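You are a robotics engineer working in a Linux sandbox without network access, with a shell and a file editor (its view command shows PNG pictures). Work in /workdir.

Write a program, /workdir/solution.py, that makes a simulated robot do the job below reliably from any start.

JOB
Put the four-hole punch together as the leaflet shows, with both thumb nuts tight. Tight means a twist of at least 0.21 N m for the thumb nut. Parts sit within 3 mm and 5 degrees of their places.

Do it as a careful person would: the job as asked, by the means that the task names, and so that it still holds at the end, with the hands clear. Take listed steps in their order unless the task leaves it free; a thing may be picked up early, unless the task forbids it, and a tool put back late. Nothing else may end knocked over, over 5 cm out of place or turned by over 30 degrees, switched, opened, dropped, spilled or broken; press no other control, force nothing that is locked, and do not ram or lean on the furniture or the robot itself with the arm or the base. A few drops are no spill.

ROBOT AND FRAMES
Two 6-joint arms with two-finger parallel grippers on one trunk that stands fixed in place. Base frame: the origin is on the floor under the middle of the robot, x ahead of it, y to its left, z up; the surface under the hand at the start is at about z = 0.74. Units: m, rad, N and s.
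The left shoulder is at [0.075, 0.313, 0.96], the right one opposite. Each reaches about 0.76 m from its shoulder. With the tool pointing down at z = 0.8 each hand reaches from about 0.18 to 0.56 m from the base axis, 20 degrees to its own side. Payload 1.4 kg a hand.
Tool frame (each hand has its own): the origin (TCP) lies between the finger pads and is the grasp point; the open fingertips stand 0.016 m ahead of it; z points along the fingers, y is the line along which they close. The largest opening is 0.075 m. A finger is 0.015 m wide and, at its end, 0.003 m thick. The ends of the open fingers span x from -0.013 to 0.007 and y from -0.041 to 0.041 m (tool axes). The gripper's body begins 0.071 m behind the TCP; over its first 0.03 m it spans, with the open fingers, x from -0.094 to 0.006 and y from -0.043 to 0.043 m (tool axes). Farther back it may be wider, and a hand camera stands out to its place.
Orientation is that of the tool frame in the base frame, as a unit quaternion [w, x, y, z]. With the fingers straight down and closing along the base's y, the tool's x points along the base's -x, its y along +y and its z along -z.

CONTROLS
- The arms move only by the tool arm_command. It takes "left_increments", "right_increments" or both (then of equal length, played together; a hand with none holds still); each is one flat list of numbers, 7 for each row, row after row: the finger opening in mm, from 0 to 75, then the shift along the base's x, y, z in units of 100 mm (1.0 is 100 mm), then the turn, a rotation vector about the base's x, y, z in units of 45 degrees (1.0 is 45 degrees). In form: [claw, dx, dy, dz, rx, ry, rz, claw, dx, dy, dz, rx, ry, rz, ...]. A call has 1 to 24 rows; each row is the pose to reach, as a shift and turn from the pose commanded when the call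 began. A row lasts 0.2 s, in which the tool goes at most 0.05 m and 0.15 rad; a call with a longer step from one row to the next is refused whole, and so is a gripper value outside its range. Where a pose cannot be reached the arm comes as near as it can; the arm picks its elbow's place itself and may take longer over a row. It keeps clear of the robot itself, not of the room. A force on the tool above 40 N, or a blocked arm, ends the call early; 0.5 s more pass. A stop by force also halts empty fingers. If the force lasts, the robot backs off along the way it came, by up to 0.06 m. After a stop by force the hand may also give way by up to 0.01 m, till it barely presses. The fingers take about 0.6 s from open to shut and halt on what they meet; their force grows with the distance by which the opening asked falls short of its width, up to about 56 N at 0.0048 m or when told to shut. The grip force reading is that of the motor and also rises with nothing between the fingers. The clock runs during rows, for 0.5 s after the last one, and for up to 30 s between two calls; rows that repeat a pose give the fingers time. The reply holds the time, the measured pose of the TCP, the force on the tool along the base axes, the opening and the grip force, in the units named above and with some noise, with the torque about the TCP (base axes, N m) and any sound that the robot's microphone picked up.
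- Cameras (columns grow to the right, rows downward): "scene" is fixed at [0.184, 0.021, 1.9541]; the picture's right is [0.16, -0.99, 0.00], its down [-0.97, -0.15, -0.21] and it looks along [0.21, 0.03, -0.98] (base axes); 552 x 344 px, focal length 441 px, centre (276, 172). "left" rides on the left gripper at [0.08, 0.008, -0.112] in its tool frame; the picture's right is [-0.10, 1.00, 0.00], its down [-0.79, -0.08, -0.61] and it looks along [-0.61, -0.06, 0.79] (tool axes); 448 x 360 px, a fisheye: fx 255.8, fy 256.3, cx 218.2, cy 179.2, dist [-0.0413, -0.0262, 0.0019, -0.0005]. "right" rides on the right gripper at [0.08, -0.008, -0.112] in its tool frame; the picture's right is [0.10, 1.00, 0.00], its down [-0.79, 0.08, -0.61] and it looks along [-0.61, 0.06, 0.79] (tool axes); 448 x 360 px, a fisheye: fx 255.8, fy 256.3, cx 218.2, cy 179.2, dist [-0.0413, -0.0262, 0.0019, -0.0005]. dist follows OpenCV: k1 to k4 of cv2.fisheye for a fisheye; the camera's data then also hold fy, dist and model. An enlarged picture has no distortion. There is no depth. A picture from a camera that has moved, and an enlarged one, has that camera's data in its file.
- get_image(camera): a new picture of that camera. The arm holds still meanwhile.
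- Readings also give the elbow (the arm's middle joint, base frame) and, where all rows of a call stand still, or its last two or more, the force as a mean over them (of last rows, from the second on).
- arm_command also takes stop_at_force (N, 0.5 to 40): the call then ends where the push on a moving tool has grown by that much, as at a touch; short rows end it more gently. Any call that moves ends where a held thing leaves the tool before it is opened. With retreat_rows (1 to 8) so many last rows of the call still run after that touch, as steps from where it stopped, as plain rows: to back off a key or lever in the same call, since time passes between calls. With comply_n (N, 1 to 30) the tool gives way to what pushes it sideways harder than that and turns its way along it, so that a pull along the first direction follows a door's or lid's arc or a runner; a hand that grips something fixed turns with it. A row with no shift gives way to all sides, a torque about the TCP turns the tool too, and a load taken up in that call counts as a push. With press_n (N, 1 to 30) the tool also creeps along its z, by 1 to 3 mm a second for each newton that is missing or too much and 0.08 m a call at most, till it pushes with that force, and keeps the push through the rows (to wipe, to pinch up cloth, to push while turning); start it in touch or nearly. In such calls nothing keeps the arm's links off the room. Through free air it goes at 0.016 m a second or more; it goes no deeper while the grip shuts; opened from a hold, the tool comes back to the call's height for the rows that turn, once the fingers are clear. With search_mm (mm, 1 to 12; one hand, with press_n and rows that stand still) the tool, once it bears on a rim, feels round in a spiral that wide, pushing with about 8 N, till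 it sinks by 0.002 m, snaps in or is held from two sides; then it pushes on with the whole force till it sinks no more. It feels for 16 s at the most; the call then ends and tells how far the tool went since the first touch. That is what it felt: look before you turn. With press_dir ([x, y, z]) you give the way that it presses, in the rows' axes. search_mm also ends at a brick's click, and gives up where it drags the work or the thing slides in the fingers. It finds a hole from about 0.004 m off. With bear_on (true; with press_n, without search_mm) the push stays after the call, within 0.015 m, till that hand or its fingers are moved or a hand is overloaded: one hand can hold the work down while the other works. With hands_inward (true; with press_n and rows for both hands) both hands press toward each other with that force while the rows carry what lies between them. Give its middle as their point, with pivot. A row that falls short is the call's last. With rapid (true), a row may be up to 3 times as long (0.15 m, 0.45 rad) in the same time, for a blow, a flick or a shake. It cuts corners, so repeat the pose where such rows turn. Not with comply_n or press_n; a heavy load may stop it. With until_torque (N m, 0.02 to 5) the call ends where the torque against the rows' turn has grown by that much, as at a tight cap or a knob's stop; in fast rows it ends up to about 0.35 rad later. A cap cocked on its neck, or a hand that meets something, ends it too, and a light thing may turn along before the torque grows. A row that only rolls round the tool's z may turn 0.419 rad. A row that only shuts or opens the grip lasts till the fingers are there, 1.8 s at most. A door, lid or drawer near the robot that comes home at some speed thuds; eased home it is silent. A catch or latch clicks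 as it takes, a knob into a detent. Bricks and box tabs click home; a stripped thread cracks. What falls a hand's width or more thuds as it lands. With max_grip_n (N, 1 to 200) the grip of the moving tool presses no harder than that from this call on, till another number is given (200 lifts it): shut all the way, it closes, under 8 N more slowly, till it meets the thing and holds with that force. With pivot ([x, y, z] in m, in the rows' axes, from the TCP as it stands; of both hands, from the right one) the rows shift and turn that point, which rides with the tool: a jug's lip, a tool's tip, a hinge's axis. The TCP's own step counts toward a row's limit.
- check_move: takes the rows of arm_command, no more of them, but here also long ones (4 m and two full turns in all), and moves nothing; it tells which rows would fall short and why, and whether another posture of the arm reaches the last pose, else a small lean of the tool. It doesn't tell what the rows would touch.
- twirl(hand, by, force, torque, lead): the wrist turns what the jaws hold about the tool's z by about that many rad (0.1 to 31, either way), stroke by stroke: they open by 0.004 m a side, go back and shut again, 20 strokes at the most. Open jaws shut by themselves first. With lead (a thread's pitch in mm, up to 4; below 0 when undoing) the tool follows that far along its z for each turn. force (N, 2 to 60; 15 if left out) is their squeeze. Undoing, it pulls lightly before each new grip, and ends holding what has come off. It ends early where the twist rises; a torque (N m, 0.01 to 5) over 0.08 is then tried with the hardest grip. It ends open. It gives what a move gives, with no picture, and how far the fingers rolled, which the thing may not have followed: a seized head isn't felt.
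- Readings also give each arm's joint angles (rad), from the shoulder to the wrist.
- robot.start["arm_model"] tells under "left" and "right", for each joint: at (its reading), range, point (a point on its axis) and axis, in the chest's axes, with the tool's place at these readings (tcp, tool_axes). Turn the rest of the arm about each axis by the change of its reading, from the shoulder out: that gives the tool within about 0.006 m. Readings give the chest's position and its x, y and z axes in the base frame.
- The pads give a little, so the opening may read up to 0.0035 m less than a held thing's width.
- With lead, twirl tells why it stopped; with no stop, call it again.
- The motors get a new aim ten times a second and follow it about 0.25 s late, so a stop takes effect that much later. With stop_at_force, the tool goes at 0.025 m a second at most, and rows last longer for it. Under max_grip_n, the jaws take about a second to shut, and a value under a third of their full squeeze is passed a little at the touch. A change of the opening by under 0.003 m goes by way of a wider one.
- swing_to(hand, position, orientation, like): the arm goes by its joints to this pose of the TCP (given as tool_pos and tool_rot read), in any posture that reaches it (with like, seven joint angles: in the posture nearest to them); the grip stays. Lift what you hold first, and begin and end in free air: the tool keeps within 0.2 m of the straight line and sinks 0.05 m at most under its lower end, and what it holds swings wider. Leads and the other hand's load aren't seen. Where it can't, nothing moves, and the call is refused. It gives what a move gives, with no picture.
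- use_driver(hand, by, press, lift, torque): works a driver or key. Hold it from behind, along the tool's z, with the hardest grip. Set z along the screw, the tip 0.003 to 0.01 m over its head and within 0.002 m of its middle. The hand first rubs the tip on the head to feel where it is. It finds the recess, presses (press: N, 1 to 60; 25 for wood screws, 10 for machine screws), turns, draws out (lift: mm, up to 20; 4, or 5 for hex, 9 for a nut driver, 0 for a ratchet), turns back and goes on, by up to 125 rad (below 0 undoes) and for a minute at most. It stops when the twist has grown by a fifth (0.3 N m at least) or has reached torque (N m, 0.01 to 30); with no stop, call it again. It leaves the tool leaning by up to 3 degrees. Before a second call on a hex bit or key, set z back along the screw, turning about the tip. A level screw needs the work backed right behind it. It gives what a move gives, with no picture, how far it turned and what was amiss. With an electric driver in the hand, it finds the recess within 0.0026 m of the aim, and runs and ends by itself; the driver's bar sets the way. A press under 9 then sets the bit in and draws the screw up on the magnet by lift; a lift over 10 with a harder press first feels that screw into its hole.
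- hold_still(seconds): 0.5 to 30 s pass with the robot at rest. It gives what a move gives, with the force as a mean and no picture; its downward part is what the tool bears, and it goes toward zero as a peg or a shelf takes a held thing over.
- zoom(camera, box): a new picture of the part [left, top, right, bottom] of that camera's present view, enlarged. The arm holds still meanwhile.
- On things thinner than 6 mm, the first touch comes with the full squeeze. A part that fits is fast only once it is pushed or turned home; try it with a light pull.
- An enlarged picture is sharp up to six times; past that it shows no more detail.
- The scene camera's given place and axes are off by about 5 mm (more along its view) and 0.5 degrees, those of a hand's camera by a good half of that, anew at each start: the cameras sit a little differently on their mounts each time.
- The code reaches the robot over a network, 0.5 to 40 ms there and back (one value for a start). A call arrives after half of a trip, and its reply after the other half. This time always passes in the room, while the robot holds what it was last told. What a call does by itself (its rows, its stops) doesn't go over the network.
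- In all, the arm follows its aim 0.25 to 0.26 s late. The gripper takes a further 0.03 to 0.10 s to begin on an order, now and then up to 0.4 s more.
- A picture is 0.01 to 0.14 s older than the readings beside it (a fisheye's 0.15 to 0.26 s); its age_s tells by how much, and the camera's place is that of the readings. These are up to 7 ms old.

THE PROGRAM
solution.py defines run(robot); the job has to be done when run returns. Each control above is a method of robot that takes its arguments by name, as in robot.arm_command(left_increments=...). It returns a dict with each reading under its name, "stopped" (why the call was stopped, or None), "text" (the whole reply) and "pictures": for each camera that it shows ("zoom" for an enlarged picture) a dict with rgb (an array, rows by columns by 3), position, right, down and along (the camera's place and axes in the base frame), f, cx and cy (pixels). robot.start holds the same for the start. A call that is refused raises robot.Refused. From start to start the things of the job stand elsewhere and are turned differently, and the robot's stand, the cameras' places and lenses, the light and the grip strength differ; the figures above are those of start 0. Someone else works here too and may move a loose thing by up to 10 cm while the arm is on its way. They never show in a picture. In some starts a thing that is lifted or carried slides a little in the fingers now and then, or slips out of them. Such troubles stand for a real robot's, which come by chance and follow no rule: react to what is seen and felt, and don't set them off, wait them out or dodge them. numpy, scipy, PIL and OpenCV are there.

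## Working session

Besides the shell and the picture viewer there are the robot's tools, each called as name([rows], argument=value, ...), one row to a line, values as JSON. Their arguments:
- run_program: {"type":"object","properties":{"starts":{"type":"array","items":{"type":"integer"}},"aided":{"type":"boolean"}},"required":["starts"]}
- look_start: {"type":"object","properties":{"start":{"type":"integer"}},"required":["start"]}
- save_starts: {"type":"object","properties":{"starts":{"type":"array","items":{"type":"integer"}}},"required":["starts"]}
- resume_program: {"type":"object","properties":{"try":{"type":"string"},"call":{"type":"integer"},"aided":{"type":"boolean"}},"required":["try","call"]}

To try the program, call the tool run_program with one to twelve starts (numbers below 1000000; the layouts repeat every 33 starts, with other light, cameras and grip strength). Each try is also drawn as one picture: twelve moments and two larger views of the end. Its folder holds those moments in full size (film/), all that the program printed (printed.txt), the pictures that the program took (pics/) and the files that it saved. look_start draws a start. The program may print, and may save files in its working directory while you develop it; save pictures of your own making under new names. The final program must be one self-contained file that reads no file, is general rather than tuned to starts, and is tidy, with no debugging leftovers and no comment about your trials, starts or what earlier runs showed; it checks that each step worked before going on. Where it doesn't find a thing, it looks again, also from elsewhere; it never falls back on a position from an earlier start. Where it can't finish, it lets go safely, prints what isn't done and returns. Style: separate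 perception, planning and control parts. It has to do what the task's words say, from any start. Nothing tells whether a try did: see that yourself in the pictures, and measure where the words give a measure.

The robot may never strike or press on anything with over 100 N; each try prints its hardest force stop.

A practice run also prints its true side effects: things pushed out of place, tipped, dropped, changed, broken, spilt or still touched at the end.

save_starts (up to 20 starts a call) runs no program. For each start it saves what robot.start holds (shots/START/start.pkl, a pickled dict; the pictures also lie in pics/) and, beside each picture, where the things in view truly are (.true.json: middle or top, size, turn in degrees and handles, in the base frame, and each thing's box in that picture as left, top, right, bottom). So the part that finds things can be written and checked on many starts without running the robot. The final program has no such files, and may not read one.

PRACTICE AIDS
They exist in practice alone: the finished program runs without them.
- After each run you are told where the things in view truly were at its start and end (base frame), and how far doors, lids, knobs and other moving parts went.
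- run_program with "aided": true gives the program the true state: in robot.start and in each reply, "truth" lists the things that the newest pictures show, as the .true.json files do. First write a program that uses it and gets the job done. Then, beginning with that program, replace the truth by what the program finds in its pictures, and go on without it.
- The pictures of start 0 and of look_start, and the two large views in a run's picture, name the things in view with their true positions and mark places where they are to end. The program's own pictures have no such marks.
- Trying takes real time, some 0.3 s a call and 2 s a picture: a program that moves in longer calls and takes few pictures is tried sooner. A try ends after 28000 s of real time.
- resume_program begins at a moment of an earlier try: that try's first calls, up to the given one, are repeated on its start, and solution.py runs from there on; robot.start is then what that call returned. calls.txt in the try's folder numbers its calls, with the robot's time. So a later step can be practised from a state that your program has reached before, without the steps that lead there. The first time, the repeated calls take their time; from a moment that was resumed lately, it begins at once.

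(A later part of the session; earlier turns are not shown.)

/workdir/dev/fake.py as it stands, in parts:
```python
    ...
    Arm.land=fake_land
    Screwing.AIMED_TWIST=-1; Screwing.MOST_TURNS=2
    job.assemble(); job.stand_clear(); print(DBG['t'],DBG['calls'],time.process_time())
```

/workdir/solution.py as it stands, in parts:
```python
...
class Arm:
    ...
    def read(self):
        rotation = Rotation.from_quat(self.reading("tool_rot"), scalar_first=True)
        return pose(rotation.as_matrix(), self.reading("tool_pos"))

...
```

```bash
cd /workdir && cat src/j_nuts.py src/y_job.py src/z_run.py
```

```text
from i_handling import *  #DBG


class Screwing(Fitting):
    """Starts a thumb nut on its stud, runs it down stroke by stroke, and tightens it."""

    LEAD = 1.25 * MM
    LEAST_TURNS, MOST_TURNS = 4.0, 11.0
    WIDE = NUT.width + 16 * MM
    LIGHT_GRIP = 15
    # The joints' friction adds up to 0.1 N m to the twist that is read.
    AIMED_TWIST, LEAST_TWIST = 0.42, 0.34

    def __init__(self, handling, step, spot):
        super().__init__(handling, step, spot)
        self.tools, self.axis, self.turns = None, None, 0.0

    def stroke(self, tool):
        """The poses that a tool pose takes on the widest stroke about the stud, a quarter radian apart."""
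        point = self.seat[:3, 3]
        first, last = widest_stroke(self.arm.model, self.handling.relief, tool, point, self.WIDE)
        if first - last < 1.2 or angle_between(tool[:3, 2], -UP) > 0.38:
            raise Setback("the thumb nut can't be turned as it is held")
        angles = np.linspace(first, last, 2 + int((first - last) / 0.25))
        return raised(spun(tool, point, angles), (angles - first) / (2 * np.pi) * self.LEAD)

    def arrive(self):
        tool = self.stroke(self.handling.tool_for(Station(self.seat)))[0]
        self.handling.bring(raised(tool, self.clear + 20 * MM))

    def note(self, text):  #DBG
        a = self.arm; log('  nut', text, 'open %.1f' % (a.opening * 1e3), 'grip', a.reading('gripper_force'), 'moment', a.reading('moment'), 'tcp', (a.tool[:3, 3] - self.seat[:3, 3]) * 1e3, 'yaw %.1f' % np.degrees(yaw_of(a.tool)))  #DBG

    def start_thread(self):
        """Set the nut on the stud and turn it until a light pull no longer lifts it.

        Returns the stroke at a height at which the fingers hold the nut all the way down and clear the guide bar.
        """
        arm, depth = self.arm, self.step.depth
        for attempt, (farther, radius, press, drag) in enumerate(self.TRIES[:4]):
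            self.line_up()
            stroke = self.stroke(self.tool())
            tools = shift(farther * unit(self.sight_line * [1, 1, 0]) + (depth - 3 * MM) * UP) @ stroke
            arm.follow(raised(tools[:1], 9 * MM), settle=True)
            arm.land(tools[0], 0.02, 1.5)
            self.note('landed')  #DBG
            if attempt:
                arm.feel(raised(tools[0], 3 * MM), self.seat[:3, 3], 0.7 * radius, press, drag, rows=23)
                self.note('felt')  #DBG
            arm.trace(np.concatenate([line(a, b)[[4, 9]] for a, b in zip(tools, tools[1:])]), -2.0 * UP)
            self.note('turned %d' % len(tools))  #DBG
            before = arm.tool
            arm.land(raised(before, 9 * MM), 0.02)
            self.note('pulled')  #DBG
            if arm.tool[2, 3] - before[2, 3] < 3.5 * MM:
                arm.land(before)
                face = (before @ self.handling.held.place)[2, 3]
                tips = carry(before, Gripper.finger_skin(NUT.width))[:, 2].min() - face
                log('  nut h %.1f' % (tips * 1e3))  #DBG
                return raised(stroke, before[2, 3] - stroke[-1, 2, 3] + 3.2 * MM - tips)
            arm.rise(17 * MM)
            arm.follow(raised(tools[::-1], 23 * MM))
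        raise Misfit("the thumb nut doesn't take on its thread")

    def turn_back(self, force):
        """Let the nut go, and grip it again at the start of a stroke."""
        arm, tools = self.arm, self.tools
        arm.release(self.WIDE)
        now = np.linalg.norm(twist_between(arm.goal, tools), axis=1).argmin()
        arm.play(arm.aims(np.concatenate([tools[now::-1], tools[:1]])), tools[0], rapid=True)
        arm.set_grip(0, max_grip_n=force)
        if not self.handling.holding:
            self.note('missed')  #DBG
            self.tools = raised(tools, 2 * MM if arm.opening > NUT.width else -2 * MM)
            raise Setback("the fingers missed the thumb nut on its stud")

    def run_down(self):
        """Turn the nut through a stroke with a light grip; False if the twist rose on the way."""
        self.turn_back(self.LIGHT_GRIP)
        try:
            self.arm.play(self.arm.aims(self.tools[1:]), self.tools[-1], rapid=True, until_torque=0.2)
        except Stopped:
            self.note('stopped')  #DBG
            return False
        self.note('stroke')  #DBG
        self.turns += np.linalg.norm(twist_between(self.tools[:-1], self.tools[1:])[:, :3], axis=1).sum() / (2 * np.pi)
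        return True

    def tighten(self):
        """Turn the nut in small steps with the hardest grip; True once the twist shows that it is tight."""
        arm, twists = self.arm, []
        self.turn_back(arm.FULL_GRIP)
        for tool in spun(self.tools[0], self.axis, -0.04 * np.arange(1, 26)):
            arm.play([arm.aims(tool)] * 2, tool)
            twists.append(arm.reading("moment")[2])
            if twists[-1] > self.AIMED_TWIST:
                break
        log('  twists', twists); self.note('tight')  #DBG
        return twists[-1] > self.AIMED_TWIST or np.mean(twists[-3:]) > self.LEAST_TWIST

    def screw_down(self):
        """Turn the nut stroke by stroke until it is tight, and lift the hand off it.

        If it comes tight far too soon, the fingers may have caught the guide bar, so they go on a little higher.
        """
        tight, setbacks, lifts = False, 0, 0
        while not tight and setbacks < 8:
            try:
                if self.turns > self.MOST_TURNS or not self.run_down():
                    tight = self.tighten()
                    setbacks += not tight
            except Setback as setback:  #DBG
                log('  nut setback', setback.args[0]); setbacks += 1  #DBG
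            except Setback:
                setbacks += 1
            if tight and self.turns < self.LEAST_TURNS and lifts < 2:
                self.tools, tight, lifts = raised(self.tools, 2 * MM), False, lifts + 1
        log('  nut turns %.1f' % self.turns)  #DBG
        self.arm.release(self.WIDE)
        self.arm.rise(HOVER)
        if not tight:
            raise Unfinished("a thumb nut doesn't come tight")

    def fit(self):
        self.arrive()
        self.tools = self.start_thread()
        self.axis = self.seat[:3, 3]
        self.thing.place, self.handling.held = self.seat, None
        self.screw_down()

    def check(self, views):
        """A nut that is seen to stand high is turned on; if it still isn't seen to be down, that is reported."""
        for last in (False, False, True):
            try:
                return super().check(views)
            except Setback as doubt:
                log('DOUBT', doubt.args[0])  #DBG
                if last:
                    return self.scene.remarks.append(doubt.args[0])
            self.tools, self.turns = raised(self.tools, 1.5 * MM), self.LEAST_TURNS
            self.arm.travel(raised(self.tools[0], HOVER), Relief(self.scene.things), grip=OPEN)
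            self.arm.glide(self.tools[0], grip=self.WIDE)
            self.screw_down()
            views = self.view_from_here()
from j_nuts import *  #DBG


# =============================================================================
# The job: the leaflet's steps
# =============================================================================

class Job:
    """Works through the steps, and tries again after a setback."""

    MOST_MOVES = 14
    # Where a part of one kind doesn't fit, those of another kind are looked at again.
    RESTS_ON = {BED: DIE, GUIDE: COLLAR, PIN: SPRING, HANDLE: PIN}

    def __init__(self, scene):
        self.scene = scene
        self.handling = None
        self.tried = set()

    def part_on(self, step, spot):
        seat = step.seat(self.scene.base.place, spot)
        return next((thing for thing in self.scene.punch[1:] if np.allclose(thing.place, seat, atol=MM)), None)

    def seats(self, step):
        """The free seats of a step, by their spots."""
        return {spot: step.seat(self.scene.base.place, spot) for spot in step.spots if not self.part_on(step, spot)}

    def open_steps(self):
        return [step for step in STEPS if self.seats(step)]

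    def choose(self, step, goals):
        """The loose part that is the easiest to bring to a goal, and its first move or stroke.

        A part that lies loose on the punch comes first, as it may be in the way of the others.
        """
        scene = self.scene
        planners = [Planner([arm.model for arm in scene.arms], thing, scene.besides(thing), scene.bare)
                    for thing in scene.all(step.kind) if not thing.seated]
        choices = [(planner.first_move(goals), planner.thing) for planner in planners]
        if step.kind.small and not any(move for move, _ in choices):
            choices = [(planner.raking(), planner.thing) for planner in planners]
        if not any(move for move, _ in choices):
            raise Missing(f"no {step.kind.name} is within reach", *[planner.thing for planner in planners])
        return min((choice for choice in choices if choice[0]),
                   key=lambda choice: (not scene.base.floors_under(choice[1].middle, 0), choice[0].cost))

    def fit(self, step, spot):
        """Fit the held part and look at it; should it slip, it may still have dropped into its seat."""
        handling = self.handling
        fitting = (Screwing if step.kind is NUT else Fitting)(handling, step, spot)
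        self.tried.add((step, spot))
        try:
            fitting.fit()
        except Setback:
            if handling.holding or handling.held is None or step.kind is NUT:
                raise
            if np.linalg.norm((handling.carried.middle - fitting.seat[:3, 3])[:2]) > 15 * MM:
                raise
            handling.give_up()
        self.handling = None
        self.confirm(fitting, fitting.view_from_here())

    def confirm(self, checking, views):
        """Count a part as seated if pictures show it so, and follow the punch if they show that it has shifted."""
        scene, thing = self.scene, checking.thing
        thing.seated = False
        checking.check(views)
        if np.linalg.norm((checking.punch.bounds - as_one(scene.punch).bounds)[:, :2], axis=1).max() > 12 * MM:
            log('PUNCH MOVED', twist_between(scene.base.place, checking.punch.place) * 1e3)  #DBG
            scene.move_punch(checking.punch.place)
        thing.place, thing.seated = checking.step.seat(scene.base.place, checking.spot), True

    def inspect(self, thing, step, spot):
        """Look at a seat and its part with the arm that gets there best."""
        checking = min((Checking(self.scene, arm, thing, step, spot) for arm in self.scene.arms),
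                       key=lambda checking: checking.next_lookout([])[0])
        self.scene.clear_for(checking.arm.model)
        self.confirm(checking, [])

    def review(self, step):
        """Look again at the parts that those of a step are to rest on."""
        for earlier in STEPS:
            for spot in earlier.spots if earlier.kind is self.RESTS_ON.get(step.kind) else ():
                thing = self.part_on(earlier, spot)
                if thing and not (spot in step.spots and self.part_on(step, spot)):
                    self.inspect(thing, earlier, spot)

    def search_seats(self, step):
        """Parts that aren't found anywhere else may have got onto their seats unseen."""
        for spot, seat in self.seats(step).items():
            if step.kind in self.scene.missing() and (step, spot) in self.tried:
                thing = Thing(step.kind, seat)
                self.scene.things.append(thing)
                try:
                    self.inspect(thing, step, spot)
                except Missing:
                    self.scene.things.remove(thing)

    def move_one(self, step):
        """Bring one part nearer to a free seat; True if it now sits there."""
        goals = {spot: Station(seat, final=True) for spot, seat in self.seats(step).items()}
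        move, thing = self.choose(step, list(goals.values()))
        arm = self.scene.clear_for(move.model)
        log('PICK', step.kind.name, arm.side, thing.middle * 1e3, 'tilt %.0f' % np.degrees(thing.tilt), 'cost %.1f' % move.cost, 'pitch %.0f' % np.degrees(angle_between(move.tool[:3, 2], -UP)), 'elbow %.2f' % arm.model.posture(move.tool)[2], 'rake' if isinstance(move, Stroke) else 'final' if move.station.final else 'relay')  #DBG
        self.handling = Handling(self.scene, arm, thing)
        arm.model.failures.append(move.tool)
        if isinstance(move, Stroke):
            self.handling.rake(move)
            arm.model.failures.pop()
        else:
            self.handling.take(move.tool)
            arm.model.failures.pop()
            if move.station.final:
                self.fit(step, next(spot for spot, goal in goals.items() if goal is move.station))
                log('SEATED', step.kind.name)  #DBG
            else:
                self.handling.put_aside(move.station)
        self.handling = None
        return thing.seated

    def empty_hand(self):
        if self.handling:
            self.handling.give_up()
            self.handling = None

    def recover(self, setback):
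        """Empty the hand after a setback, and look for what has gone."""
        self.empty_hand()
        if isinstance(setback, Misfit):
            self.scene.find_punch()
            self.review(self.open_steps()[0])
        if isinstance(setback, Missing):
            self.scene.search(self.open_steps()[0].kind, setback.args[1:])
            self.search_seats(self.open_steps()[0])

    def assemble(self):
        setback, moves = None, 0
        while self.open_steps():
            try:
                if setback:
                    self.recover(setback)
                setback = None
                moves = 0 if not self.open_steps() or self.move_one(self.open_steps()[0]) else moves + 1
            except Setback as trouble:
                log('SETBACK', trouble.args[0])  #DBG
                setback, moves = trouble, moves + 1
            if moves > self.MOST_MOVES:
                raise Unfinished(setback.args[0] if setback else "a part can't be brought to its seat")

    def stand_clear(self):
        """Put down whatever is held, and take both hands away from the punch."""
        for action in [self.empty_hand] * 2 + [lambda arm=arm: arm.park(Relief(self.scene.things))
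                                               for arm in self.scene.arms]:
            try:
                action()
            except (Setback, Unfinished) as trouble:
                print(f"While standing clear: {trouble.args[0]}.")
def run(robot):
    scene = Scene([Arm(robot, side) for side in ("left", "right")])
    robot, scene = begin(robot); log('start', which_start(robot) if robot.truth else '?')  #DBG
    job = Job(scene)
    try:
        scene.survey()
        checkpoint('survey', scene)  #DBG
        job.assemble()
    except (Setback, Unfinished) as trouble:
        log('FAILED', trouble.args[0])  #DBG
        left = ", ".join(step.kind.name for step in (job.open_steps() if scene.all(BASE) else STEPS))
        print(f"Not finished: {trouble.args[0]}. Still to be fitted: {left}.")
    else:
        print("The punch is put together, and both thumb nuts are tight.")
    for remark in scene.remarks:
        print(f"In doubt: {remark}.")
    job.stand_clear()
    log('END', 'peak', peak()); checkpoint('end', scene)  #DBG
```

```bash
cd /workdir && cat src/i_handling.py
```

```text
from h_scene import *  #DBG


# =============================================================================
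# The job: taking a part up and fitting it
# =============================================================================

@dataclass(frozen=True)
class Step:
    """A step of the leaflet: where along the base its parts go, and how high their lower faces then lie.

    A part first meets its seat at the depth above that.  If it doesn't go over the studs, its seat is
    shallow, and it first touches a face beside it: so far along and across the punch, and so high.
    """

    kind: Kind
    spots: tuple
    level: float
    depth: float
    beside: tuple = ()

    def seat(self, base, spot):
        """A seat's pose, given the pose of the base."""
        return base @ shift([spot * MM, 0, self.level])


STEPS = (Step(DIE, HOLES, 11 * MM, 7 * MM, (13, 0, 7)),
         Step(BED, (0,), 18 * MM, 48 * MM),
         Step(COLLAR, STUDS, 28 * MM, 38 * MM),
         Step(GUIDE, (0,), 40 * MM, 26 * MM),
         Step(NUT, STUDS, 56 * MM, 10 * MM),
         Step(SPRING, HOLES, 53 * MM, 3 * MM, (11, 0, 3)),
         Step(PIN, HOLES, 42 * MM, 11 * MM, (21, 0, 14)),
         Step(HANDLE, (0,), 85 * MM, 6 * MM, (0, 7, 6)))


class Missing(Setback):
    """A part isn't where it was thought to be."""


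class Misfit(Setback):
    """The punch isn't where it was thought to be, or doesn't take a part."""


class Handling:
    """One arm's dealings with one part, from taking it up to letting it go."""

    def __init__(self, scene, arm, thing):
        self.scene, self.arm, self.thing, self.kind = scene, arm, thing, thing.kind
        self.others = scene.besides(thing)
        self.relief = Relief(self.others)
        self.held = None

    @property
    def carried(self):
        """The held part where it now is."""
        return Thing(self.kind, self.arm.tool @ self.held.place)

    @property
    def holding(self):
        return self.arm.grip == 0 and -6 * MM < self.arm.opening - self.kind.width < 1.5 * MM

    def opening_at(self, tool):
        return opening_for(self.arm.model, self.relief, tool, self.kind)

    def approach(self, tool):
        """Look at the part on the way down to a tool pose, and return that pose for where the part truly is."""
        arm, thing = self.arm, self.thing
        width = 75 * MM if self.kind.small else 0.4
        arm.travel(raised(tool, 0.1), Relief(self.scene.things), grip=OPEN)
        shots = [arm.look(thing.middle, width)]
        hover = next(height for height in np.arange(HOVER, 0.11, 0.01) if height > 0.09 or Relief(
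            self.scene.things).room(arm.model, raised(tool, height)[None], OPEN)[0] > 2 * MM)
        arm.glide(raised(tool, hover), 0.12)
        shots.append(arm.look(thing.middle, width))
        keep('pre', shots, kind=self.kind.name, place=thing.place)  #DBG
        place = (small_part_closely if self.kind.small else bar_closely)(views_of(shots), thing, self.others)
        show('pre', views_of(shots), [Thing(self.kind, thing.place if place is None else place)])  #DBG
        if place is None:
            if not self.scene.doubts(thing):
                raise Missing(f"the {self.kind.name} has gone from its place", thing)
            return tool
        motion = place @ inverse(thing.place)
        log(' delta', twist_between(thing.place, place) * 1e3, truth_near(Thing(self.kind, place)))  #DBG
        thing.place = place
        if np.linalg.norm(turn_vector(motion)) > 0.2:
            raise Setback(f"the {self.kind.name} lies differently")
        return motion @ tool

    def take(self, tool):
        """Grip the part and lift it."""
        arm = self.arm
        opening = self.opening_at(tool)
        tool = self.approach(tool)
        arm.glide(raised(tool, 25 * MM), settle=True, grip=opening)
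        arm.land(tool, 0.05)
        arm.set_grip(0)
        log(' closed', arm.opening, arm.reading('gripper_force'), 'miss', twist_between(arm.tool, tool) * 1e3)  #DBG
        if not self.holding:
            raise Missing(f"the fingers missed the {self.kind.name}", self.thing)
        self.held = Thing(self.kind, inverse(arm.tool) @ self.thing.place)
        self.held.place[1, 3] -= self.held.bulk[1]
        arm.burden = self.kind.weight
        arm.rise(30 * MM)
        self.look_in_hand()

    def rake(self, stroke):
        """Draw the part along with the shut fingertips."""
        arm = self.arm
        tool = self.approach(stroke.tool)
        arm.set_grip(0)
        arm.glide(raised(tool, 20 * MM), settle=True)
        arm.land(tool)
        arm.land(shift(stroke.way) @ tool, 0.03)
        log(' raked', stroke.way * 1e3, twist_between(arm.goal, arm.tool) * 1e3, arm.reading('wrist_force'))  #DBG
        self.thing.place = shift(40 * MM * unit(stroke.way)) @ self.thing.place
        arm.land(raised(shift(-6 * MM * unit(stroke.way)) @ arm.goal, 12 * MM))
        arm.rise(HOVER)

    def look_in_hand(self):
        """See how the part sits in the fingers."""
        if not self.holding:
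            raise Setback(f"the {self.kind.name} has slipped from the fingers")
        width = 2.2 * max(self.kind.width, 0.6 * self.kind.shape.height) + 10 * MM if self.kind.small else 0.3
        shot = self.arm.look(self.carried.middle, width)
        keep('held', [shot], kind=self.kind.name, place=self.held.place)  #DBG
        fit = pose_in_hand(shot, self.held)
        log(' held', self.held.middle * 1e3, twist_between(self.held.place, fit.place) * 1e3, '%.2f' % fit.share, truth_near(Thing(self.kind, shot.tool @ fit.place)))  #DBG
        if fit.share > 0.4:
            self.held.place = fit.place

    def tool_for(self, station):
        cost, tool = setting_down(self.arm.model, self.relief, self.held, station)
        if np.isinf(cost):
            raise Setback(f"the {self.kind.name} can't be put down as it is held")
        return tool

    def bring(self, tool):
        """Carry the part to a tool pose."""
        self.arm.travel(tool, self.relief, self.held, settle=not self.kind.small)
        if not self.kind.small:
            self.arm.balance()

    def let_go(self):
        self.thing.place, self.held = self.carried.place, None
        self.arm.release(self.opening_at(self.arm.goal))
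        self.arm.rise(HOVER)

    def put_aside(self, station):
        """Set the part down on the table."""
        self.bring(raised(self.tool_for(station), 25 * MM))
        self.look_in_hand()
        tool = self.tool_for(station)
        self.arm.glide(raised(tool, 8 * MM), settle=self.kind is PIN)
        self.arm.land(raised(tool, -3 * MM), 0.025, 1.0)
        self.let_go()
        self.thing.place = min(station.place @ symmetries(self.kind),
                               key=lambda place: np.linalg.norm(twist_between(place, self.thing.place)))

    def give_up(self):
        """Put the part on the table if it is still held, and lift the empty hand."""
        arm = self.arm
        if self.held and self.holding:
            arm.rise(max(0, TABLE + 95 * MM - self.carried.corners[:, 2].min()), 0.04)
            self.look_in_hand()
            station = Planner([arm.model], self.thing, self.others, self.scene.bare).way_out(arm.model, self.held)
            if station is None:
                raise Unfinished(f"there is no room to put the {self.kind.name} down")
            self.put_aside(station)
            return
        if self.held:
            log(' lost at', self.carried.middle * 1e3, 'from', self.thing.middle * 1e3, 'opening', arm.opening)  #DBG
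            self.thing.place, self.held = resting(self.carried, self.others), None
        arm.release(min(OPEN, max(arm.grip, self.kind.width + 8 * MM)))
        arm.rise(max(0, TABLE + 0.13 - arm.goal[2, 3]))


class Checking:
    """One arm looks at the punch, and at a part that belongs on one of its seats."""

    def __init__(self, scene, arm, thing, step, spot):
        self.scene, self.arm, self.thing, self.step, self.spot = scene, arm, thing, step, spot
        self.kind = step.kind
        self.punch = as_one([part for part in scene.punch if part is not thing])

    @property
    def seat(self):
        return self.step.seat(self.punch.place, self.spot)

    def look_at_punch(self, point, width, reach, hiding=(), with_parts=()):
        """See where the punch lies from here; return the shot, or None if the punch isn't seen."""
        shot = self.arm.look(point, width)
        spread = [0.005, 0.005, 1.5 * reach, reach, reach, 0.003]
        keep('ref', [shot], kind=self.kind.name, place=self.punch.place, hiding=[(t.kind.name, t.place) for t in hiding], punch=[(t.kind.name, t.place) for t in self.scene.punch if t is not self.thing])  #DBG
        fit = locate(shot.views(), as_one([self.punch, *with_parts]).shape, self.punch.place, spread, reach, hiding)
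        show('ref', shot.views(), [Thing(self.punch.kind, fit.place)] + list(hiding), '%.2f' % fit.share)  #DBG
        log(' ref %.2f %.0f' % (fit.share, fit.length * 1e3), twist_between(self.seat, self.step.seat(fit.place, self.spot)) * 1e3, 'sd', np.sqrt(np.diag(np.linalg.inv(fit.information + np.diag(1 / np.square(spread))))) * 1e3)  #DBG
        if fit.share < 0.45:
            return None
        self.punch.place = fit.place
        return shot

    def view_from_here(self):
        """The views of the seat, with their cameras placed in the punch's frame.

        A close view may show little of the punch but its long edges, so a small part helps to place it.
        """
        part = Thing(self.kind, self.seat)
        if self.kind.small:
            shot = self.look_at_punch(part.middle, 0.14, 7 * MM, with_parts=[part])
        else:
            shot = self.look_at_punch(part.middle, 0.4, 7 * MM, hiding=[part])
        return [view.moved(inverse(self.punch.place)) for view in shot.views()] if shot else []

    def next_lookout(self, views):
        eyes = [carry(self.punch.place, view.eye) for view in views]
        return lookout(self.arm.model, Relief(self.scene.things), self.arm.goal, Thing(self.kind, self.seat),
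                       self.seat[:3, 1], eyes)

    def part_in(self, views):
        """The part as the views show it in the punch's frame, whether it sits, and how well it is seen."""
        seated = Thing(self.kind, self.step.seat(pose(), self.spot))
        heights = np.arange(-28 * MM if self.kind is PIN else 0, self.step.depth + 3 * MM, 2 * MM)
        fit = on_or_off_seat(views, seated, [Thing(self.punch.kind, pose())], heights)
        part = Thing(self.kind, fit.place)
        dump('done%04d' % (DBG['n'] + 1), dict(views=[(v.rgb, v.focal, v.centre, v.camera, v.masked) for v in views], kind=self.kind.name, spot=self.spot, punch=[(t.kind.name, inverse(self.scene.base.place) @ t.place) for t in self.scene.punch if t is not self.thing], truth=DBG['robot'].truth)); n = show('done', views, [part], '%.2f' % fit.share)  #DBG
        log(' done', self.kind.name, n, len(views), '%.2f' % fit.share, twist_between(seated.place, fit.place) * 1e3, sits_like(part, seated), truth_near(Thing(self.kind, self.punch.place @ fit.place)))  #DBG
        return part, sits_like(part, seated), fit.share

    def check(self, views):
        """Make sure that the part lies on its seat, by views from two sides, and from a third if in doubt."""
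        part, sits, share = None, False, 0.0
        for _ in range(3):
            cost, tool = self.next_lookout(views)
            if np.isfinite(cost):
                self.arm.travel(tool, Relief(self.scene.things), grip=OPEN)
                views = views + self.view_from_here()
            if len(views) > 1:
                part, sits, share = self.part_in(views)
                if len(views) > 2 or (sits and share > 0.57):
                    break
        if not views:
            raise Misfit("the punch isn't seen")
        if share < 0.4:
            raise Missing(f"the {self.kind.name} isn't seen on its seat", self.thing)
        if sits:
            return
        self.thing.place = self.punch.place @ part.place
        raise Setback(f"the {self.kind.name} doesn't sit right")


class Fitting(Checking):
    """Brings a held part onto its seat."""

    # For each try: by how much the aim lies farther from the camera, and the radius, push and drag of the rubbing.
    TRIES = ((0, 5 * MM, 3.0, 1.5), (2 * MM, 6 * MM, 3.5, 2.2), (-2 * MM, 4 * MM, 3.0, 0.8),
             (-3 * MM, 8 * MM, 3.5, 2.0), (3 * MM, 7 * MM, 4.5, 3.5))
    PLAY = 1.5 * MM

    def __init__(self, handling, step, spot):
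        super().__init__(handling.scene, handling.arm, handling.thing, step, spot)
        self.handling = handling
        self.on_studs = not step.beside

    @property
    def clear(self):
        """The height over the seat at which the part is clear of everything."""
        return 37 * MM if self.kind is PIN else self.step.depth

    @property
    def inside(self):
        """The height over the seat below which the part has surely found its way in."""
        return self.step.depth - 8 * MM if self.on_studs else 0.6 * self.step.depth

    @property
    def sight_line(self):
        return unit(self.seat[:3, 3] - (self.arm.goal @ self.arm.model.mount)[:3, 3])

    def find_punch(self, point, width):
        """Look for the punch with the part in hand, more widely if need be."""
        hiding = [self.handling.carried]
        if not any(self.look_at_punch(point, scale * width, scale * 7 * MM, hiding) for scale in (1, 2)):
            raise Misfit("the punch isn't seen")

    def seated_pose(self, now):
        """The part's pose on its seat that takes the least turn from a present one."""
        if not self.kind.small:
            return min(self.seat @ symmetries(self.kind), key=lambda place: np.abs(twist_between(place, now)).sum())
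        flipped = now[2, 2] < 0
        upright = rotation_onto(now[:3, 2], -UP if flipped else UP) @ now[:3, :3]
        return pose(upright, self.seat[:3, 3] + flipped * self.kind.shape.height * UP)

    def tool(self):
        """The tool pose that puts the part on its seat."""
        held = self.handling.held.place
        return self.seated_pose(self.arm.goal @ held) @ inverse(held)

    def heights(self, part):
        """How far the part's two ends are above its seat, in the order of the studs."""
        ends = part.shape.middle + np.outer(STUDS, [not self.kind.small, 0, 0]) * MM
        ends = carry(inverse(self.seat) @ part.place, ends)
        return ends[ends[:, 0].argsort(), 2] - part.shape.middle[2]

    def gaps(self):
        """How far the held part's ends still are above its seat; a bar may have swung in the fingers."""
        if not (self.kind.small and self.handling.holding):
            self.handling.look_in_hand()
        log('  gap', self.heights(self.handling.carried) * 1e3, rel(self.arm, self.tool(), self.handling.held), self.arm.reading('wrist_force'))  #DBG
        return self.heights(self.handling.carried)

    def to_one_side(self, tool, along, across):
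        """A tool pose shifted along and across the punch, to the side with more room; inward if both have it."""
        ways = np.outer([-1, 1] if self.spot > 0 else [1, -1], self.seat[:3, :2] @ [along, across])
        return roomiest(self.arm.model, self.handling.relief, shift(ways) @ tool, self.handling.held)

    def arrive(self):
        """Bring the part over its seat; a bar, which would hide it, stops beside it first."""
        handling, seat = self.handling, self.seat
        hover = raised(handling.tool_for(Station(seat)), self.clear + 20 * MM)
        if self.kind.small:
            handling.bring(hover)
            return
        aside = self.to_one_side(hover, 0, 0.1)
        handling.bring(aside)
        self.find_punch(seat[:3, 3] + 0.1 * (aside - hover)[:3, 3], 0.3)
        self.arm.glide(raised(self.tool(), self.clear + 15 * MM), 0.12)

    def line_up(self):
        self.handling.look_in_hand()
        point = self.seat[:3, 3] + self.step.depth * UP
        if self.kind.small:
            self.find_punch(point, 0.16)
        elif self.kind is not BED:
            self.look_at_punch(point, 0.3, 2 * MM, [self.handling.carried])

    def sound(self):
        """Touch the face beside the seat with the part, and put the seat where that shows it to be.

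        A single picture errs mostly along its line of sight, so the seat moves partly along that.
        """
        arm, (along, across, height) = self.arm, np.multiply(self.step.beside, MM)
        touch = self.to_one_side(raised(self.tool(), height), along, across)
        above = max(self.clear, height) - height + 9 * MM
        arm.follow(np.concatenate([line(arm.goal, raised(touch, above)),
                                   line(raised(touch, above), raised(touch, 8 * MM))]), 0.08)
        for beyond in (6 * MM, 11 * MM):
            arm.land(raised(touch, -beyond), 0.025)
            misses = self.gaps() - height
            if misses.mean() > 3.5 * MM - beyond:
                break
        else:
            raise Misfit(f"the {self.kind.name} finds nothing beside its seat")
        arm.glide(raised(touch, misses.mean() + above))
        ray = self.sight_line
        slide = (misses.mean() + self.PLAY) * ray[2] / (ray[2] ** 2 + 0.8) * ray[:2] * self.kind.small
        log('  sound', misses * 1e3, 'ray', ray * 100, 'slide', slide * 1e3)  #DBG
        lean = -np.diff(misses)[0] / np.ptp(STUDS) / MM * self.seat[:3, 1]
        motion = twisted(self.seat, np.r_[lean, slide, misses.mean()]) @ inverse(self.seat)
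        self.punch.place = motion @ self.punch.place

    def below(self, height):
        """The tool pose straight under or over the present one that has the part so high over its seat."""
        tool, held = self.tool(), self.handling.held
        drift = self.handling.carried.middle - carry(tool @ held.place, held.shape.middle)
        return shift(np.r_[0.8 * drift[:2], height]) @ tool

    def sink(self):
        """Follow the part down for as long as it goes, and return the height of its upper end.

        Where it catches on the way down its studs, it is wiggled ever more widely.
        """
        top, stalls, stuck = self.gaps().max(), 0, 0
        stride = 16 * MM if self.kind.small else 9 * MM
        lowest = -9 * MM if self.kind is PIN else -3 * MM
        while lowest + 5 * MM < top < self.step.depth - 3 * MM:
            goal = self.below(max(top - stride, lowest))
            if self.on_studs:
                self.arm.wiggle(goal, (2 + 0.8 * stuck) * MM, 0.5, 23 if stuck else 0)
            else:
                self.arm.land(goal, 0.03, 0.5)
            before, top = top, self.gaps().max()
            stuck = stuck + 1 if before - top < 3 * MM else 0
            stalls += stuck > 0
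            if stuck and not (self.on_studs and 5 * MM < top < self.inside and stalls < 7 and stuck < 5):
                break
        return top

    def find_way_in(self, farther, radius, press, drag):
        """Lower the part, and rub it about if it doesn't drop in at once; True once it is in its seat."""
        arm, depth = self.arm, self.step.depth
        home = shift(farther * unit(self.sight_line * [1, 1, 0])) @ self.tool()
        arm.glide(raised(home, self.clear + 6 * MM), settle=True)
        log('  settled', rel(arm, self.tool(), self.handling.held))  #DBG
        if self.kind is PIN:
            radius *= 0.6
            arm.land(raised(home, self.clear - 7 * MM), 0.02)
            if self.gaps().max() > self.clear - 3.5 * MM:
                return False
        arm.land(raised(home, depth - 7 * MM), 0.025, 0.5)
        top = self.sink()
        if top > self.inside:
            touch = raised(home, np.clip(top, depth - 6 * MM, depth + 6 * MM) if self.on_studs else depth)
            arm.feel(touch, self.handling.carried.middle, radius, press, drag, 0 if self.kind.small else 0.03)
            arm.land(self.below(min(top, depth + 6 * MM) - 7 * MM), 0.02, 0.5)
            top = self.sink()
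        if self.kind is PIN and top < -5.5 * MM:
            raise Misfit("the pin finds no spring to rest on")
        return top < (7 * MM if self.on_studs else self.inside)

    def fit(self):
        self.arrive()
        for way in self.TRIES:
            self.line_up()
            if not self.on_studs:
                self.sound()
            if self.find_way_in(*way):
                self.handling.let_go()
                return
            self.arm.glide(self.below(self.clear + 20 * MM))
        self.arm.model.failures.append(self.tool())
        raise Misfit(f"the {self.kind.name} doesn't go into its seat")
```

```bash
cd /workdir && python3 build.py final && python3 -c "import ast;ast.parse(open('solution.py').read())" && wc -l solution.py && python3 build.py && sed -i 's/Screwing.AIMED_TWIST=-1; Screwing.MOST_TURNS=2/Screwing.AIMED_TWIST=-1; Screwing.MOST_TURNS=2; Screwing.LEAST_TURNS=1/' dev/fake.py && grep -n "def locate_coil" -A28 src/c_vision.py && cat src/e_vclose.py
```

```text
3047 lines
3046 solution.py
3185 lines
307:def locate_coil(views, place, spread, shifts, others=()):
308-    """Find a spring by its wire at one of some shifts from a pose; it may be spun any way."""
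309-    coil, twists, starts = Coil(), np.c_[0 * shifts, shifts], []
310-    for spun in place @ pose(about(2, np.arange(8) * np.pi / 4)):
311-        scores = edge_scores(views, coil, spun, twists, 0.5 * MM, others)
312-        starts.append((scores.max(), twisted(spun, twists[scores.argmax()])))
313-    starts.sort(key=lambda start: -start[0])
314-    return max((refine(views, coil, start, spread, MM, others) for _, start in starts[:4]), key=lambda fit: fit.share)
315-
316-
317-def table_colour(views):
318-    """The colour of the table: the commonest light one over its middle."""
319-    spots = grid(np.linspace(0.28, 0.66, 40), np.linspace(-0.55, 0.55, 100), [TABLE])
320-    colours = []
321-    for view in views:
322-        pixels = view.project(spots)
323-        colours.append(view.at(view.rgb, pixels[view.shows(pixels)]).astype(float))
324-    colours = np.vstack(colours)
325-    brightness = colours.sum(1)
326-    return np.median(colours[brightness >= np.percentile(brightness, 50)], 0)
from e_scene import *  #DBG


# =============================================================================
# Perception: close looks
# =============================================================================

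def with_new_axis(thing, fitted):
    """The pose of a small part moved onto a fitted one, without spinning it about its axis."""
    axis, fitted = thing.place[:3, 2], Thing(thing.kind, fitted)
    flipped = thing.kind.reversible and axis @ fitted.place[:3, 2] < 0
    rotation = rotation_onto(axis, (-1 if flipped else 1) * fitted.place[:3, 2])
    return shift(fitted.bulk) @ pose(rotation) @ shift(-thing.bulk) @ thing.place


def close_guesses(views, thing, others):
    """Guesses at a loose small part in close views: as it was thought to lie, and then in all ways."""
    inspection = Inspection(views, others, [thing.corners[:, 2].min() - MM])
    guess = inspection.with_axis(thing.kind, thing.place[:3, 2], thing.bulk)
    if guess:
        yield inspection.polish(guess, 0.15 if abs(thing.place[2, 2]) < 0.99 else 0.01)
    guesses = inspection.ranked(thing.bulk, [thing.kind])
    if guesses and guesses[0].plausible and np.linalg.norm(guesses[0].thing.bulk - thing.bulk) > 5 * MM:
        guesses = inspection.ranked(guesses[0].thing.bulk, [thing.kind])
    yield from guesses


def spring_near(view, spring, others):
    """Fit a spring by its wire near a pose; one that nearly lies or stands is taken to do so."""
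    axis, steps = spring.place[:3, 2], np.arange(-14, 15) * 0.5 * MM
    flat = unit(axis * [1, 1, 0]) if abs(axis[2]) < 0.2 else np.sign(axis[2]) * UP if abs(axis[2]) > 0.995 else axis
    place = shift(spring.bulk) @ pose(rotation_onto(axis, flat)) @ shift(-spring.bulk) @ spring.place
    lean = 0.05 if flat is axis else 0.01
    return locate_coil([view], place, [lean, lean, 0.1, 0.001, 0.001, 0.0003], grid(steps, steps, [0]), others)


def spring_closely(views, thing, others):
    """The pose of a loose spring, as the last of some close views shows it; None if it isn't there."""
    fits = []
    for spring in itertools.chain((guess.thing for guess in close_guesses(views, thing, others)), [thing]):
        fits.append(spring_near(views[-1], spring, others))
        log(' coil t%.0f %.2f' % (np.degrees(spring.tilt), fits[-1].share), (fits[-1].place - spring.place)[:3, 3] * 1e3)  #DBG
        if fits[-1].share > 0.8:
            break
    fit = max(fits, key=lambda fit: fit.share)
    return with_new_axis(thing, fit.place) if fit.share > 0.53 else None


def small_part_closely(views, thing, others):
    """The pose of a loose small part, as the last of some close views shows it; None if it isn't there."""
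    if thing.kind is SPRING:
        return spring_closely(views, thing, others)
    guesses = close_guesses(views, thing, others)
    guess = next(guesses, None)
    if guess: log(' close %.0f c%.2f e%.2f' % (guess.evidence, guess.colour, guess.edges), np.array(guess.nudges).ravel())  #DBG
    if guess and not guess.clear:
        guess = max([guess, *guesses], key=lambda guess: guess.evidence)
        log(' identify t%.0f %.0f c%.2f e%.2f' % (np.degrees(guess.thing.tilt), guess.evidence, guess.colour, guess.edges))  #DBG
    if not (guess and guess.plausible):
        return None
    fit = refine(views[-1:], thing.shape, guess.thing.place, [0.01] * 3 + [0.003, 0.003, 0.001], 2 * MM, others)
    log(' fit %.2f' % fit.share, twist_between(guess.thing.place, fit.place) * 1e3)  #DBG
    return with_new_axis(thing, fit.place)


def bar_closely(views, thing, others):
    """The pose of a loose bar, followed from view to view; None if it isn't there."""
    place, lean = thing.place, 0.01 if thing.tilt < 0.02 else 0.04
    for view, reach in zip(views, (10 * MM, 3 * MM)):
        fit = locate([view], thing.shape, place, [lean, lean, 0.03, reach, reach, 0.003], reach, others, 3 * reach)
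        log(' bar %.2f %.0f' % (fit.share, fit.length * 1e3), twist_between(place, fit.place) * 1e3)  #DBG
        if fit.share < 0.55:
            return None
        place = fit.place
    return place


def spring_in_hand(views, held):
    """Fit a held spring; its turns mislead as to its distance, so it is only moved across the line of sight."""
    ray = unit(held.bulk - views[0].eye)
    nearer = np.r_[np.cross(held.bulk - held.place[:3, 3], ray), ray] / (0.2 * MM)
    shifts = 0.5 * MM * grid(np.arange(-10, 11), np.arange(-2, 3)) @ [unit(np.cross([0, 1, 0], ray)), [0, 1, 0]]
    best = None
    for swing in (0, 0.15, -0.15, 0.3, -0.3, 0.45, -0.45):
        prior = np.diag(1 / np.square([0.005, 0.05 if swing else 0.006, 0.005, 0.003, 0.001, 0.003]))
        place = shift(held.bulk) @ pose(about(1, swing)) @ shift(-held.bulk) @ held.place
        fit = locate_coil(views, place, prior + np.outer(nearer, nearer), shifts)
        best = fit if best is None or fit.share > best.share + 0.08 else best
        if best.share > 0.75:
            break
    return best


def pose_in_hand(shot, held):
    """Fit a held part, expected at a pose in the tool frame; it may have slid and swung between the pads."""
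    hand = Gripper.finger_pieces(shot.opening + 2 * MM) + Gripper.BODY.pieces[:1]
    views = [View(picture, shot.model.mount, hand=hand) for picture in shot.pictures]
    if held.kind is SPRING:
        fit = spring_in_hand(views, held); show('held', views, [Thing(held.kind, fit.place)], '%.2f' % fit.share); return fit  #DBG
        return spring_in_hand(views, held)
    fit = locate(views, held.shape, held.place, [0.01, 0.05, 0.02, 0.003, 0.001, 0.003], 4 * MM, level=False)
    if fit.share < 0.75:
        slides = np.arange(-6, 7) * 2 * MM
        swings = np.arange(-6, 7) * (0.09 if held.kind.small else 0.025)
        twists = grid([0], swings, [0], slides, [0], slides)
        centred = shift(held.bulk) @ pose(turn(twists[:, :3]), twists[:, 3:]) @ shift(-held.bulk) @ held.place
        scores = edge_scores(views, held.shape, held.place, twist_between(held.place, centred), 2 * MM)
        scores *= 1 - 0.1 * np.square(twists / np.abs(twists).max(0).clip(MM)).sum(1)
        fits = [refine(views, held.shape, place, [0.01, 0.15, 0.02, 0.004, 0.001, 0.004], 2 * MM)
                for place in centred[np.argsort(-scores)[:8]]]
        best = max(fits, key=lambda other: other.share)
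        log(' in hand wide %.2f -> %.2f' % (fit.share, best.share), twist_between(held.place, best.place) * 1e3)  #DBG
        fit = best if best.share > fit.share + 0.1 else fit
    show('held', views, [Thing(held.kind, fit.place)], '%.2f' % fit.share)  #DBG
    return fit


def main_axis(thing):
    """The two ends of a bar, or of a small part's axis."""
    half = [0, 0, thing.shape.height / 2] if thing.kind.small else [STUDS[1] * MM, 0, 0]
    return carry(thing.place, thing.shape.middle + np.outer([-1, 1], half))


def sits_like(part, seated):
    """Whether a part lies as it does on its seat, as nearly as pictures can tell."""
    misses = main_axis(part) - main_axis(seated)
    lean = angle_between(part.place[:3, 2], seated.place[:3, 2])
    return np.abs(misses[:, 2]).max() < 2.7 * MM and np.linalg.norm(misses.mean(0)[:2]) < 3 * MM and lean < 0.12


def on_or_off_seat(views, seated, others, heights):
    """Fit a part that should lie on its seat, but may lean, or stand beside it or at one of some heights over it."""
    shape, seat = seated.shape, seated.place
    spread = [0.1, 0.1, 0.02] + [0.004] * 3
    if seated.kind is SPRING:
        steps = np.arange(-4, 5) * 0.5 * MM
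        fit = locate_coil(views, seat, [0.03, 0.03, 0.1] + [0.002] * 3, grid(steps, steps, [0]), others)
        if fit.share > 0.62 and sits_like(Thing(SPRING, fit.place), seated):
            return fit
    fit = refine(views, shape, seat, spread, 2 * MM, others)
    if fit.share > 0.72 and sits_like(Thing(seated.kind, fit.place), seated):
        return fit
    if seated.kind.small:
        leans = [np.zeros(3)] + [tilt * about(2, yaw)[:, 0] for tilt in (0.2, 0.45) for yaw in np.arange(8) * np.pi / 4]
        shifts = grid([0], [0], [0], *[np.arange(-5, 6) * 2 * MM] * 2, heights)
        trials = [(seat @ pose(turn(lean)), shifts) for lean in leans]
    else:
        first, second, across = grid(heights, heights, np.arange(-3, 4) * 2 * MM).T
        twists = np.outer((first - second) / np.ptp(STUDS) / MM, np.eye(6)[1])
        twists[:, 4], twists[:, 5] = across, (first + second) / 2
        trials = [(seat @ pose(about(0, roll)), twists) for roll in (0, -0.15, 0.15)]
    starts = []
    for place, twists in trials:
        scores = edge_scores(views, shape, place, twists, 2 * MM, others)
        starts += [(scores[index], twisted(place, twists[index])) for index in np.argsort(-scores)[:2]]
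    starts.sort(key=lambda start: -start[0])
    other = max((refine(views, shape, place, spread, 2 * MM, others) for _, place in starts[:8]),
                key=lambda other: other.share)
    log(' seat wide %.2f -> %.2f' % (fit.share, other.share), twist_between(seat, fit.place) * 1e3, twist_between(seat, other.place) * 1e3)  #DBG
    return other if other.share > fit.share + 0.06 else fit
```

```bash
cd /workdir && time OMP_NUM_THREADS=1 timeout 500 python3 dev/fake.py 030_start0 2>&1 | tail -20; grep -E "PICK|SEATED|SETBACK|FAILED" /tmp/w/log.txt | cut -c1-150 | tail -50
```

```text
919.0000000000009 668 38.677528505
    0    2  108 PICK die left [302.3 420.9 748.5] tilt 0 cost 0.8 pitch 0 elbow 1.94 final
   36    3  131 SEATED die
   36    3  131 PICK die left [290.  475.3 750.8] tilt 0 cost 0.9 pitch 0 elbow 1.84 final
   69    4  154 SEATED die
   69    4  154 PICK die left [385.4 386.7 753.5] tilt 0 cost 1.5 pitch 0 elbow 1.61 final
  106    4  178 SEATED die
  106    4  178 PICK die left [590.1 119.1 748.3] tilt 0 cost 3.7 pitch 23 elbow 0.77 final
  138    5  201 SEATED die
  138    5  201 PICK paper bed left [456.6 290.5 749.2] tilt 0 cost 1.2 pitch 8 elbow 1.48 final
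  187    6  234 SEATED paper bed
  187    6  234 PICK collar left [385.3 495.1 746.7] tilt 0 cost 2.0 pitch 0 elbow 1.47 final
  224    7  256 SEATED collar
  224    7  256 PICK collar left [688.5 506.  745.7] tilt 0 cost 10.5 pitch 45 elbow 0.56 final
  263    7  279 SEATED collar
  270    7  281 PICK guide bar right [ 469.  -181.6  748. ] tilt 0 cost 4.8 pitch 30 elbow 1.72 final
  312    8  309 SEATED guide bar
  317    8  310 PICK thumb nut left [340.5  85.1 747.3] tilt 0 cost 0.8 pitch 0 elbow 1.55 final
  400    9  353 SEATED thumb nut
  404    9  354 PICK thumb nut right [ 437.8 -285.9  746. ] tilt 0 cost 1.8 pitch 0 elbow 1.51 final
  498   10  403 SEATED thumb nut
  502   11  404 PICK spring left [475.3 346.3 753.8] tilt 0 cost 0.9 pitch 0 elbow 1.29 final
  538   12  427 SEATED spring
  538   13  427 PICK spring left [524.3 505.4 752.7] tilt 0 cost 1.5 pitch 0 elbow 0.78 final
  579   15  451 SEATED spring
  579   15  451 PICK spring left [593.9 160.4 753.1] tilt 0 cost 2.8 pitch 22 elbow 0.84 final
  609   16  474 SEATED spring
  609   16  474 PICK spring left [640.5 115.3 753.2] tilt 0 cost 5.3 pitch 30 elbow 0.50 final
  640   17  497 SEATED spring
  646   22  499 PICK pin right [ 492.8 -468.4  765.4] tilt 0 cost 1.9 pitch 15 elbow 1.12 final
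  685   23  525 SEATED pin
  685   27  525 PICK pin right [ 484.  -282.9  755.7] tilt 59 cost 10.8 pitch 7 elbow 1.14 final
  724   27  551 SEATED pin
  724   31  551 PICK pin right [ 560.3 -398.   749.7] tilt 72 cost 30.0 pitch 42 elbow 0.68 relay
  759   33  569 PICK pin left [334.  140.  746.4] tilt 82 cost 10.6 pitch 31 elbow 1.89 final
  799   34  595 SEATED pin
  804   37  596 PICK pin right [ 664.1 -400.9  763.6] tilt 180 cost 35.9 pitch 52 elbow 1.11 relay
  833   37  613 PICK pin right [334.  -70.  746.4] tilt 82 cost 10.8 pitch 30 elbow 1.61 final
  875   38  639 SEATED pin
  875   38  639 PICK handle bar right [ 480.  -243.1  750. ] tilt 0 cost 6.3 pitch 38 elbow 1.91 final
  914   39  667 SEATED handle bar
real	0m39.087s
user	0m37.895s
sys	0m0.874s
```

run_program(starts=[0,5], aided=true)

```text
start 0: the program ran to its end; ended at 1860 s after 1098 calls; force stops 0; side effects: none; picture: runs/034_start0/film.png
truly, at the start (base frame, m): punch base middle [0.465, 0.05, 0.773], turned -90.0 degrees; punch die middle [0.292, 0.477, 0.748], turned -42.0 degrees; return spring middle [0.594, 0.162, 0.753], turned 103.0 degrees; punch pin middle [0.56, -0.395, 0.75], turned -21.0 degrees; punch die middle [0.304, 0.423, 0.748], turned -148.0 degrees; return spring middle [0.526, 0.507, 0.753], turned -160.0 degrees; punch pin middle [0.491, -0.465, 0.764], turned 92.0 degrees; punch die middle [0.387, 0.388, 0.754], turned 25.0 degrees; return spring middle [0.477, 0.348, 0.753], turned 77.0 degrees; punch pin middle [0.482, -0.279, 0.755], turned 164.0 degrees; punch die middle [0.59, 0.12, 0.748], turned -156.0 degrees; return spring middle [0.643, 0.116, 0.753], turned -95.0 degrees; punch pin middle [0.662, -0.398, 0.764], turned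 -124.0 degrees; spacer collar middle [0.387, 0.497, 0.746], turned 69.0 degrees; spacer collar middle [0.69, 0.508, 0.746], turned -1.0 degrees; paper bed middle [0.457, 0.293, 0.749], turned 0.0 degrees
truly, at the end (base frame, m): punch base middle [0.465, 0.05, 0.773], turned -90.0 degrees; punch die middle [0.478, 0.09, 0.759], turned -23.0 degrees; return spring middle [0.477, 0.011, 0.806], turned 67.0 degrees; punch pin middle [0.477, 0.09, 0.806], turned -99.0 degrees; punch die middle [0.478, 0.17, 0.759], turned 100.0 degrees; return spring middle [0.477, 0.09, 0.806], turned 136.0 degrees; punch pin middle [0.477, -0.07, 0.806], turned 124.0 degrees; punch die middle [0.478, 0.01, 0.759], turned -125.0 degrees; return spring middle [0.478, 0.17, 0.806], turned 37.0 degrees; punch pin middle [0.477, 0.169, 0.806], turned 47.0 degrees; punch die middle [0.478, -0.07, 0.759], turned 161.0 degrees; return spring middle [0.477, -0.069, 0.806], turned -106.0 degrees; punch pin middle [0.477, 0.01, 0.806], turned 153.0 degrees; spacer collar middle [0.478, 0.208, 0.774], turned 3.0 degrees; spacer collar middle [0.478, -0.108, 0.774], turned -68.0 degrees; paper bed middle [0.471, 0.049, 0.767], turned -90.0 degrees
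The punch is put together, and both thumb nuts are tight.

start 5: the program ran to its end; ended at 1309 s after 756 calls; force stops 0; side effects: none; picture: runs/034_start5/film.png
truly, at the start (base frame, m): punch base middle [0.443, 0.049, 0.773], turned -95.0 degrees; punch die middle [0.689, 0.256, 0.748], turned 99.0 degrees; return spring middle [0.524, 0.423, 0.759], turned 30.0 degrees; punch pin middle [0.338, -0.37, 0.764], turned 120.0 degrees; punch die middle [0.278, 0.406, 0.748], turned -179.0 degrees; return spring middle [0.458, 0.342, 0.753], turned 37.0 degrees; punch pin middle [0.629, -0.084, 0.764], turned 145.0 degrees; punch die middle [0.669, 0.086, 0.748], turned 55.0 degrees; return spring middle [0.641, 0.431, 0.753], turned 88.0 degrees; punch pin middle [0.422, -0.487, 0.764], turned -66.0 degrees; punch die middle [0.487, 0.575, 0.748], turned 166.0 degrees; return spring middle [0.325, 0.364, 0.753], turned 171.0 degrees; punch pin middle [0.656, -0.339, 0.764], turned -30.0 degrees; spacer collar middle [0.639, 0.367, 0.746], turned -82.0 degrees; spacer collar middle [0.365, 0.541, 0.746], turned -152.0 degrees; paper bed middle [0.48, 0.288, 0.749], turned 0.0 degrees
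truly, at the end (base frame, m): punch base middle [0.443, 0.049, 0.773], turned -95.0 degrees; punch die middle [0.452, 0.008, 0.759], turned 67.0 degrees; return spring middle [0.452, 0.007, 0.806], turned -69.0 degrees; punch pin middle [0.445, -0.072, 0.806], turned -130.0 degrees; punch die middle [0.467, 0.167, 0.759], turned 61.0 degrees; return spring middle [0.46, 0.087, 0.806], turned -26.0 degrees; punch pin middle [0.467, 0.167, 0.806], turned 150.0 degrees; punch die middle [0.444, -0.072, 0.759], turned 30.0 degrees; return spring middle [0.446, -0.073, 0.806], turned 31.0 degrees; punch pin middle [0.452, 0.007, 0.806], turned 1.0 degrees; punch die middle [0.459, 0.088, 0.759], turned -61.0 degrees; return spring middle [0.467, 0.166, 0.806], turned -147.0 degrees; punch pin middle [0.459, 0.087, 0.806], turned 4.0 degrees; spacer collar middle [0.441, -0.11, 0.774], turned -129.0 degrees; spacer collar middle [0.471, 0.205, 0.774], turned 148.0 degrees; paper bed middle [0.449, 0.048, 0.767], turned -95.0 degrees
The punch is put together, and both thumb nuts are tight.
```

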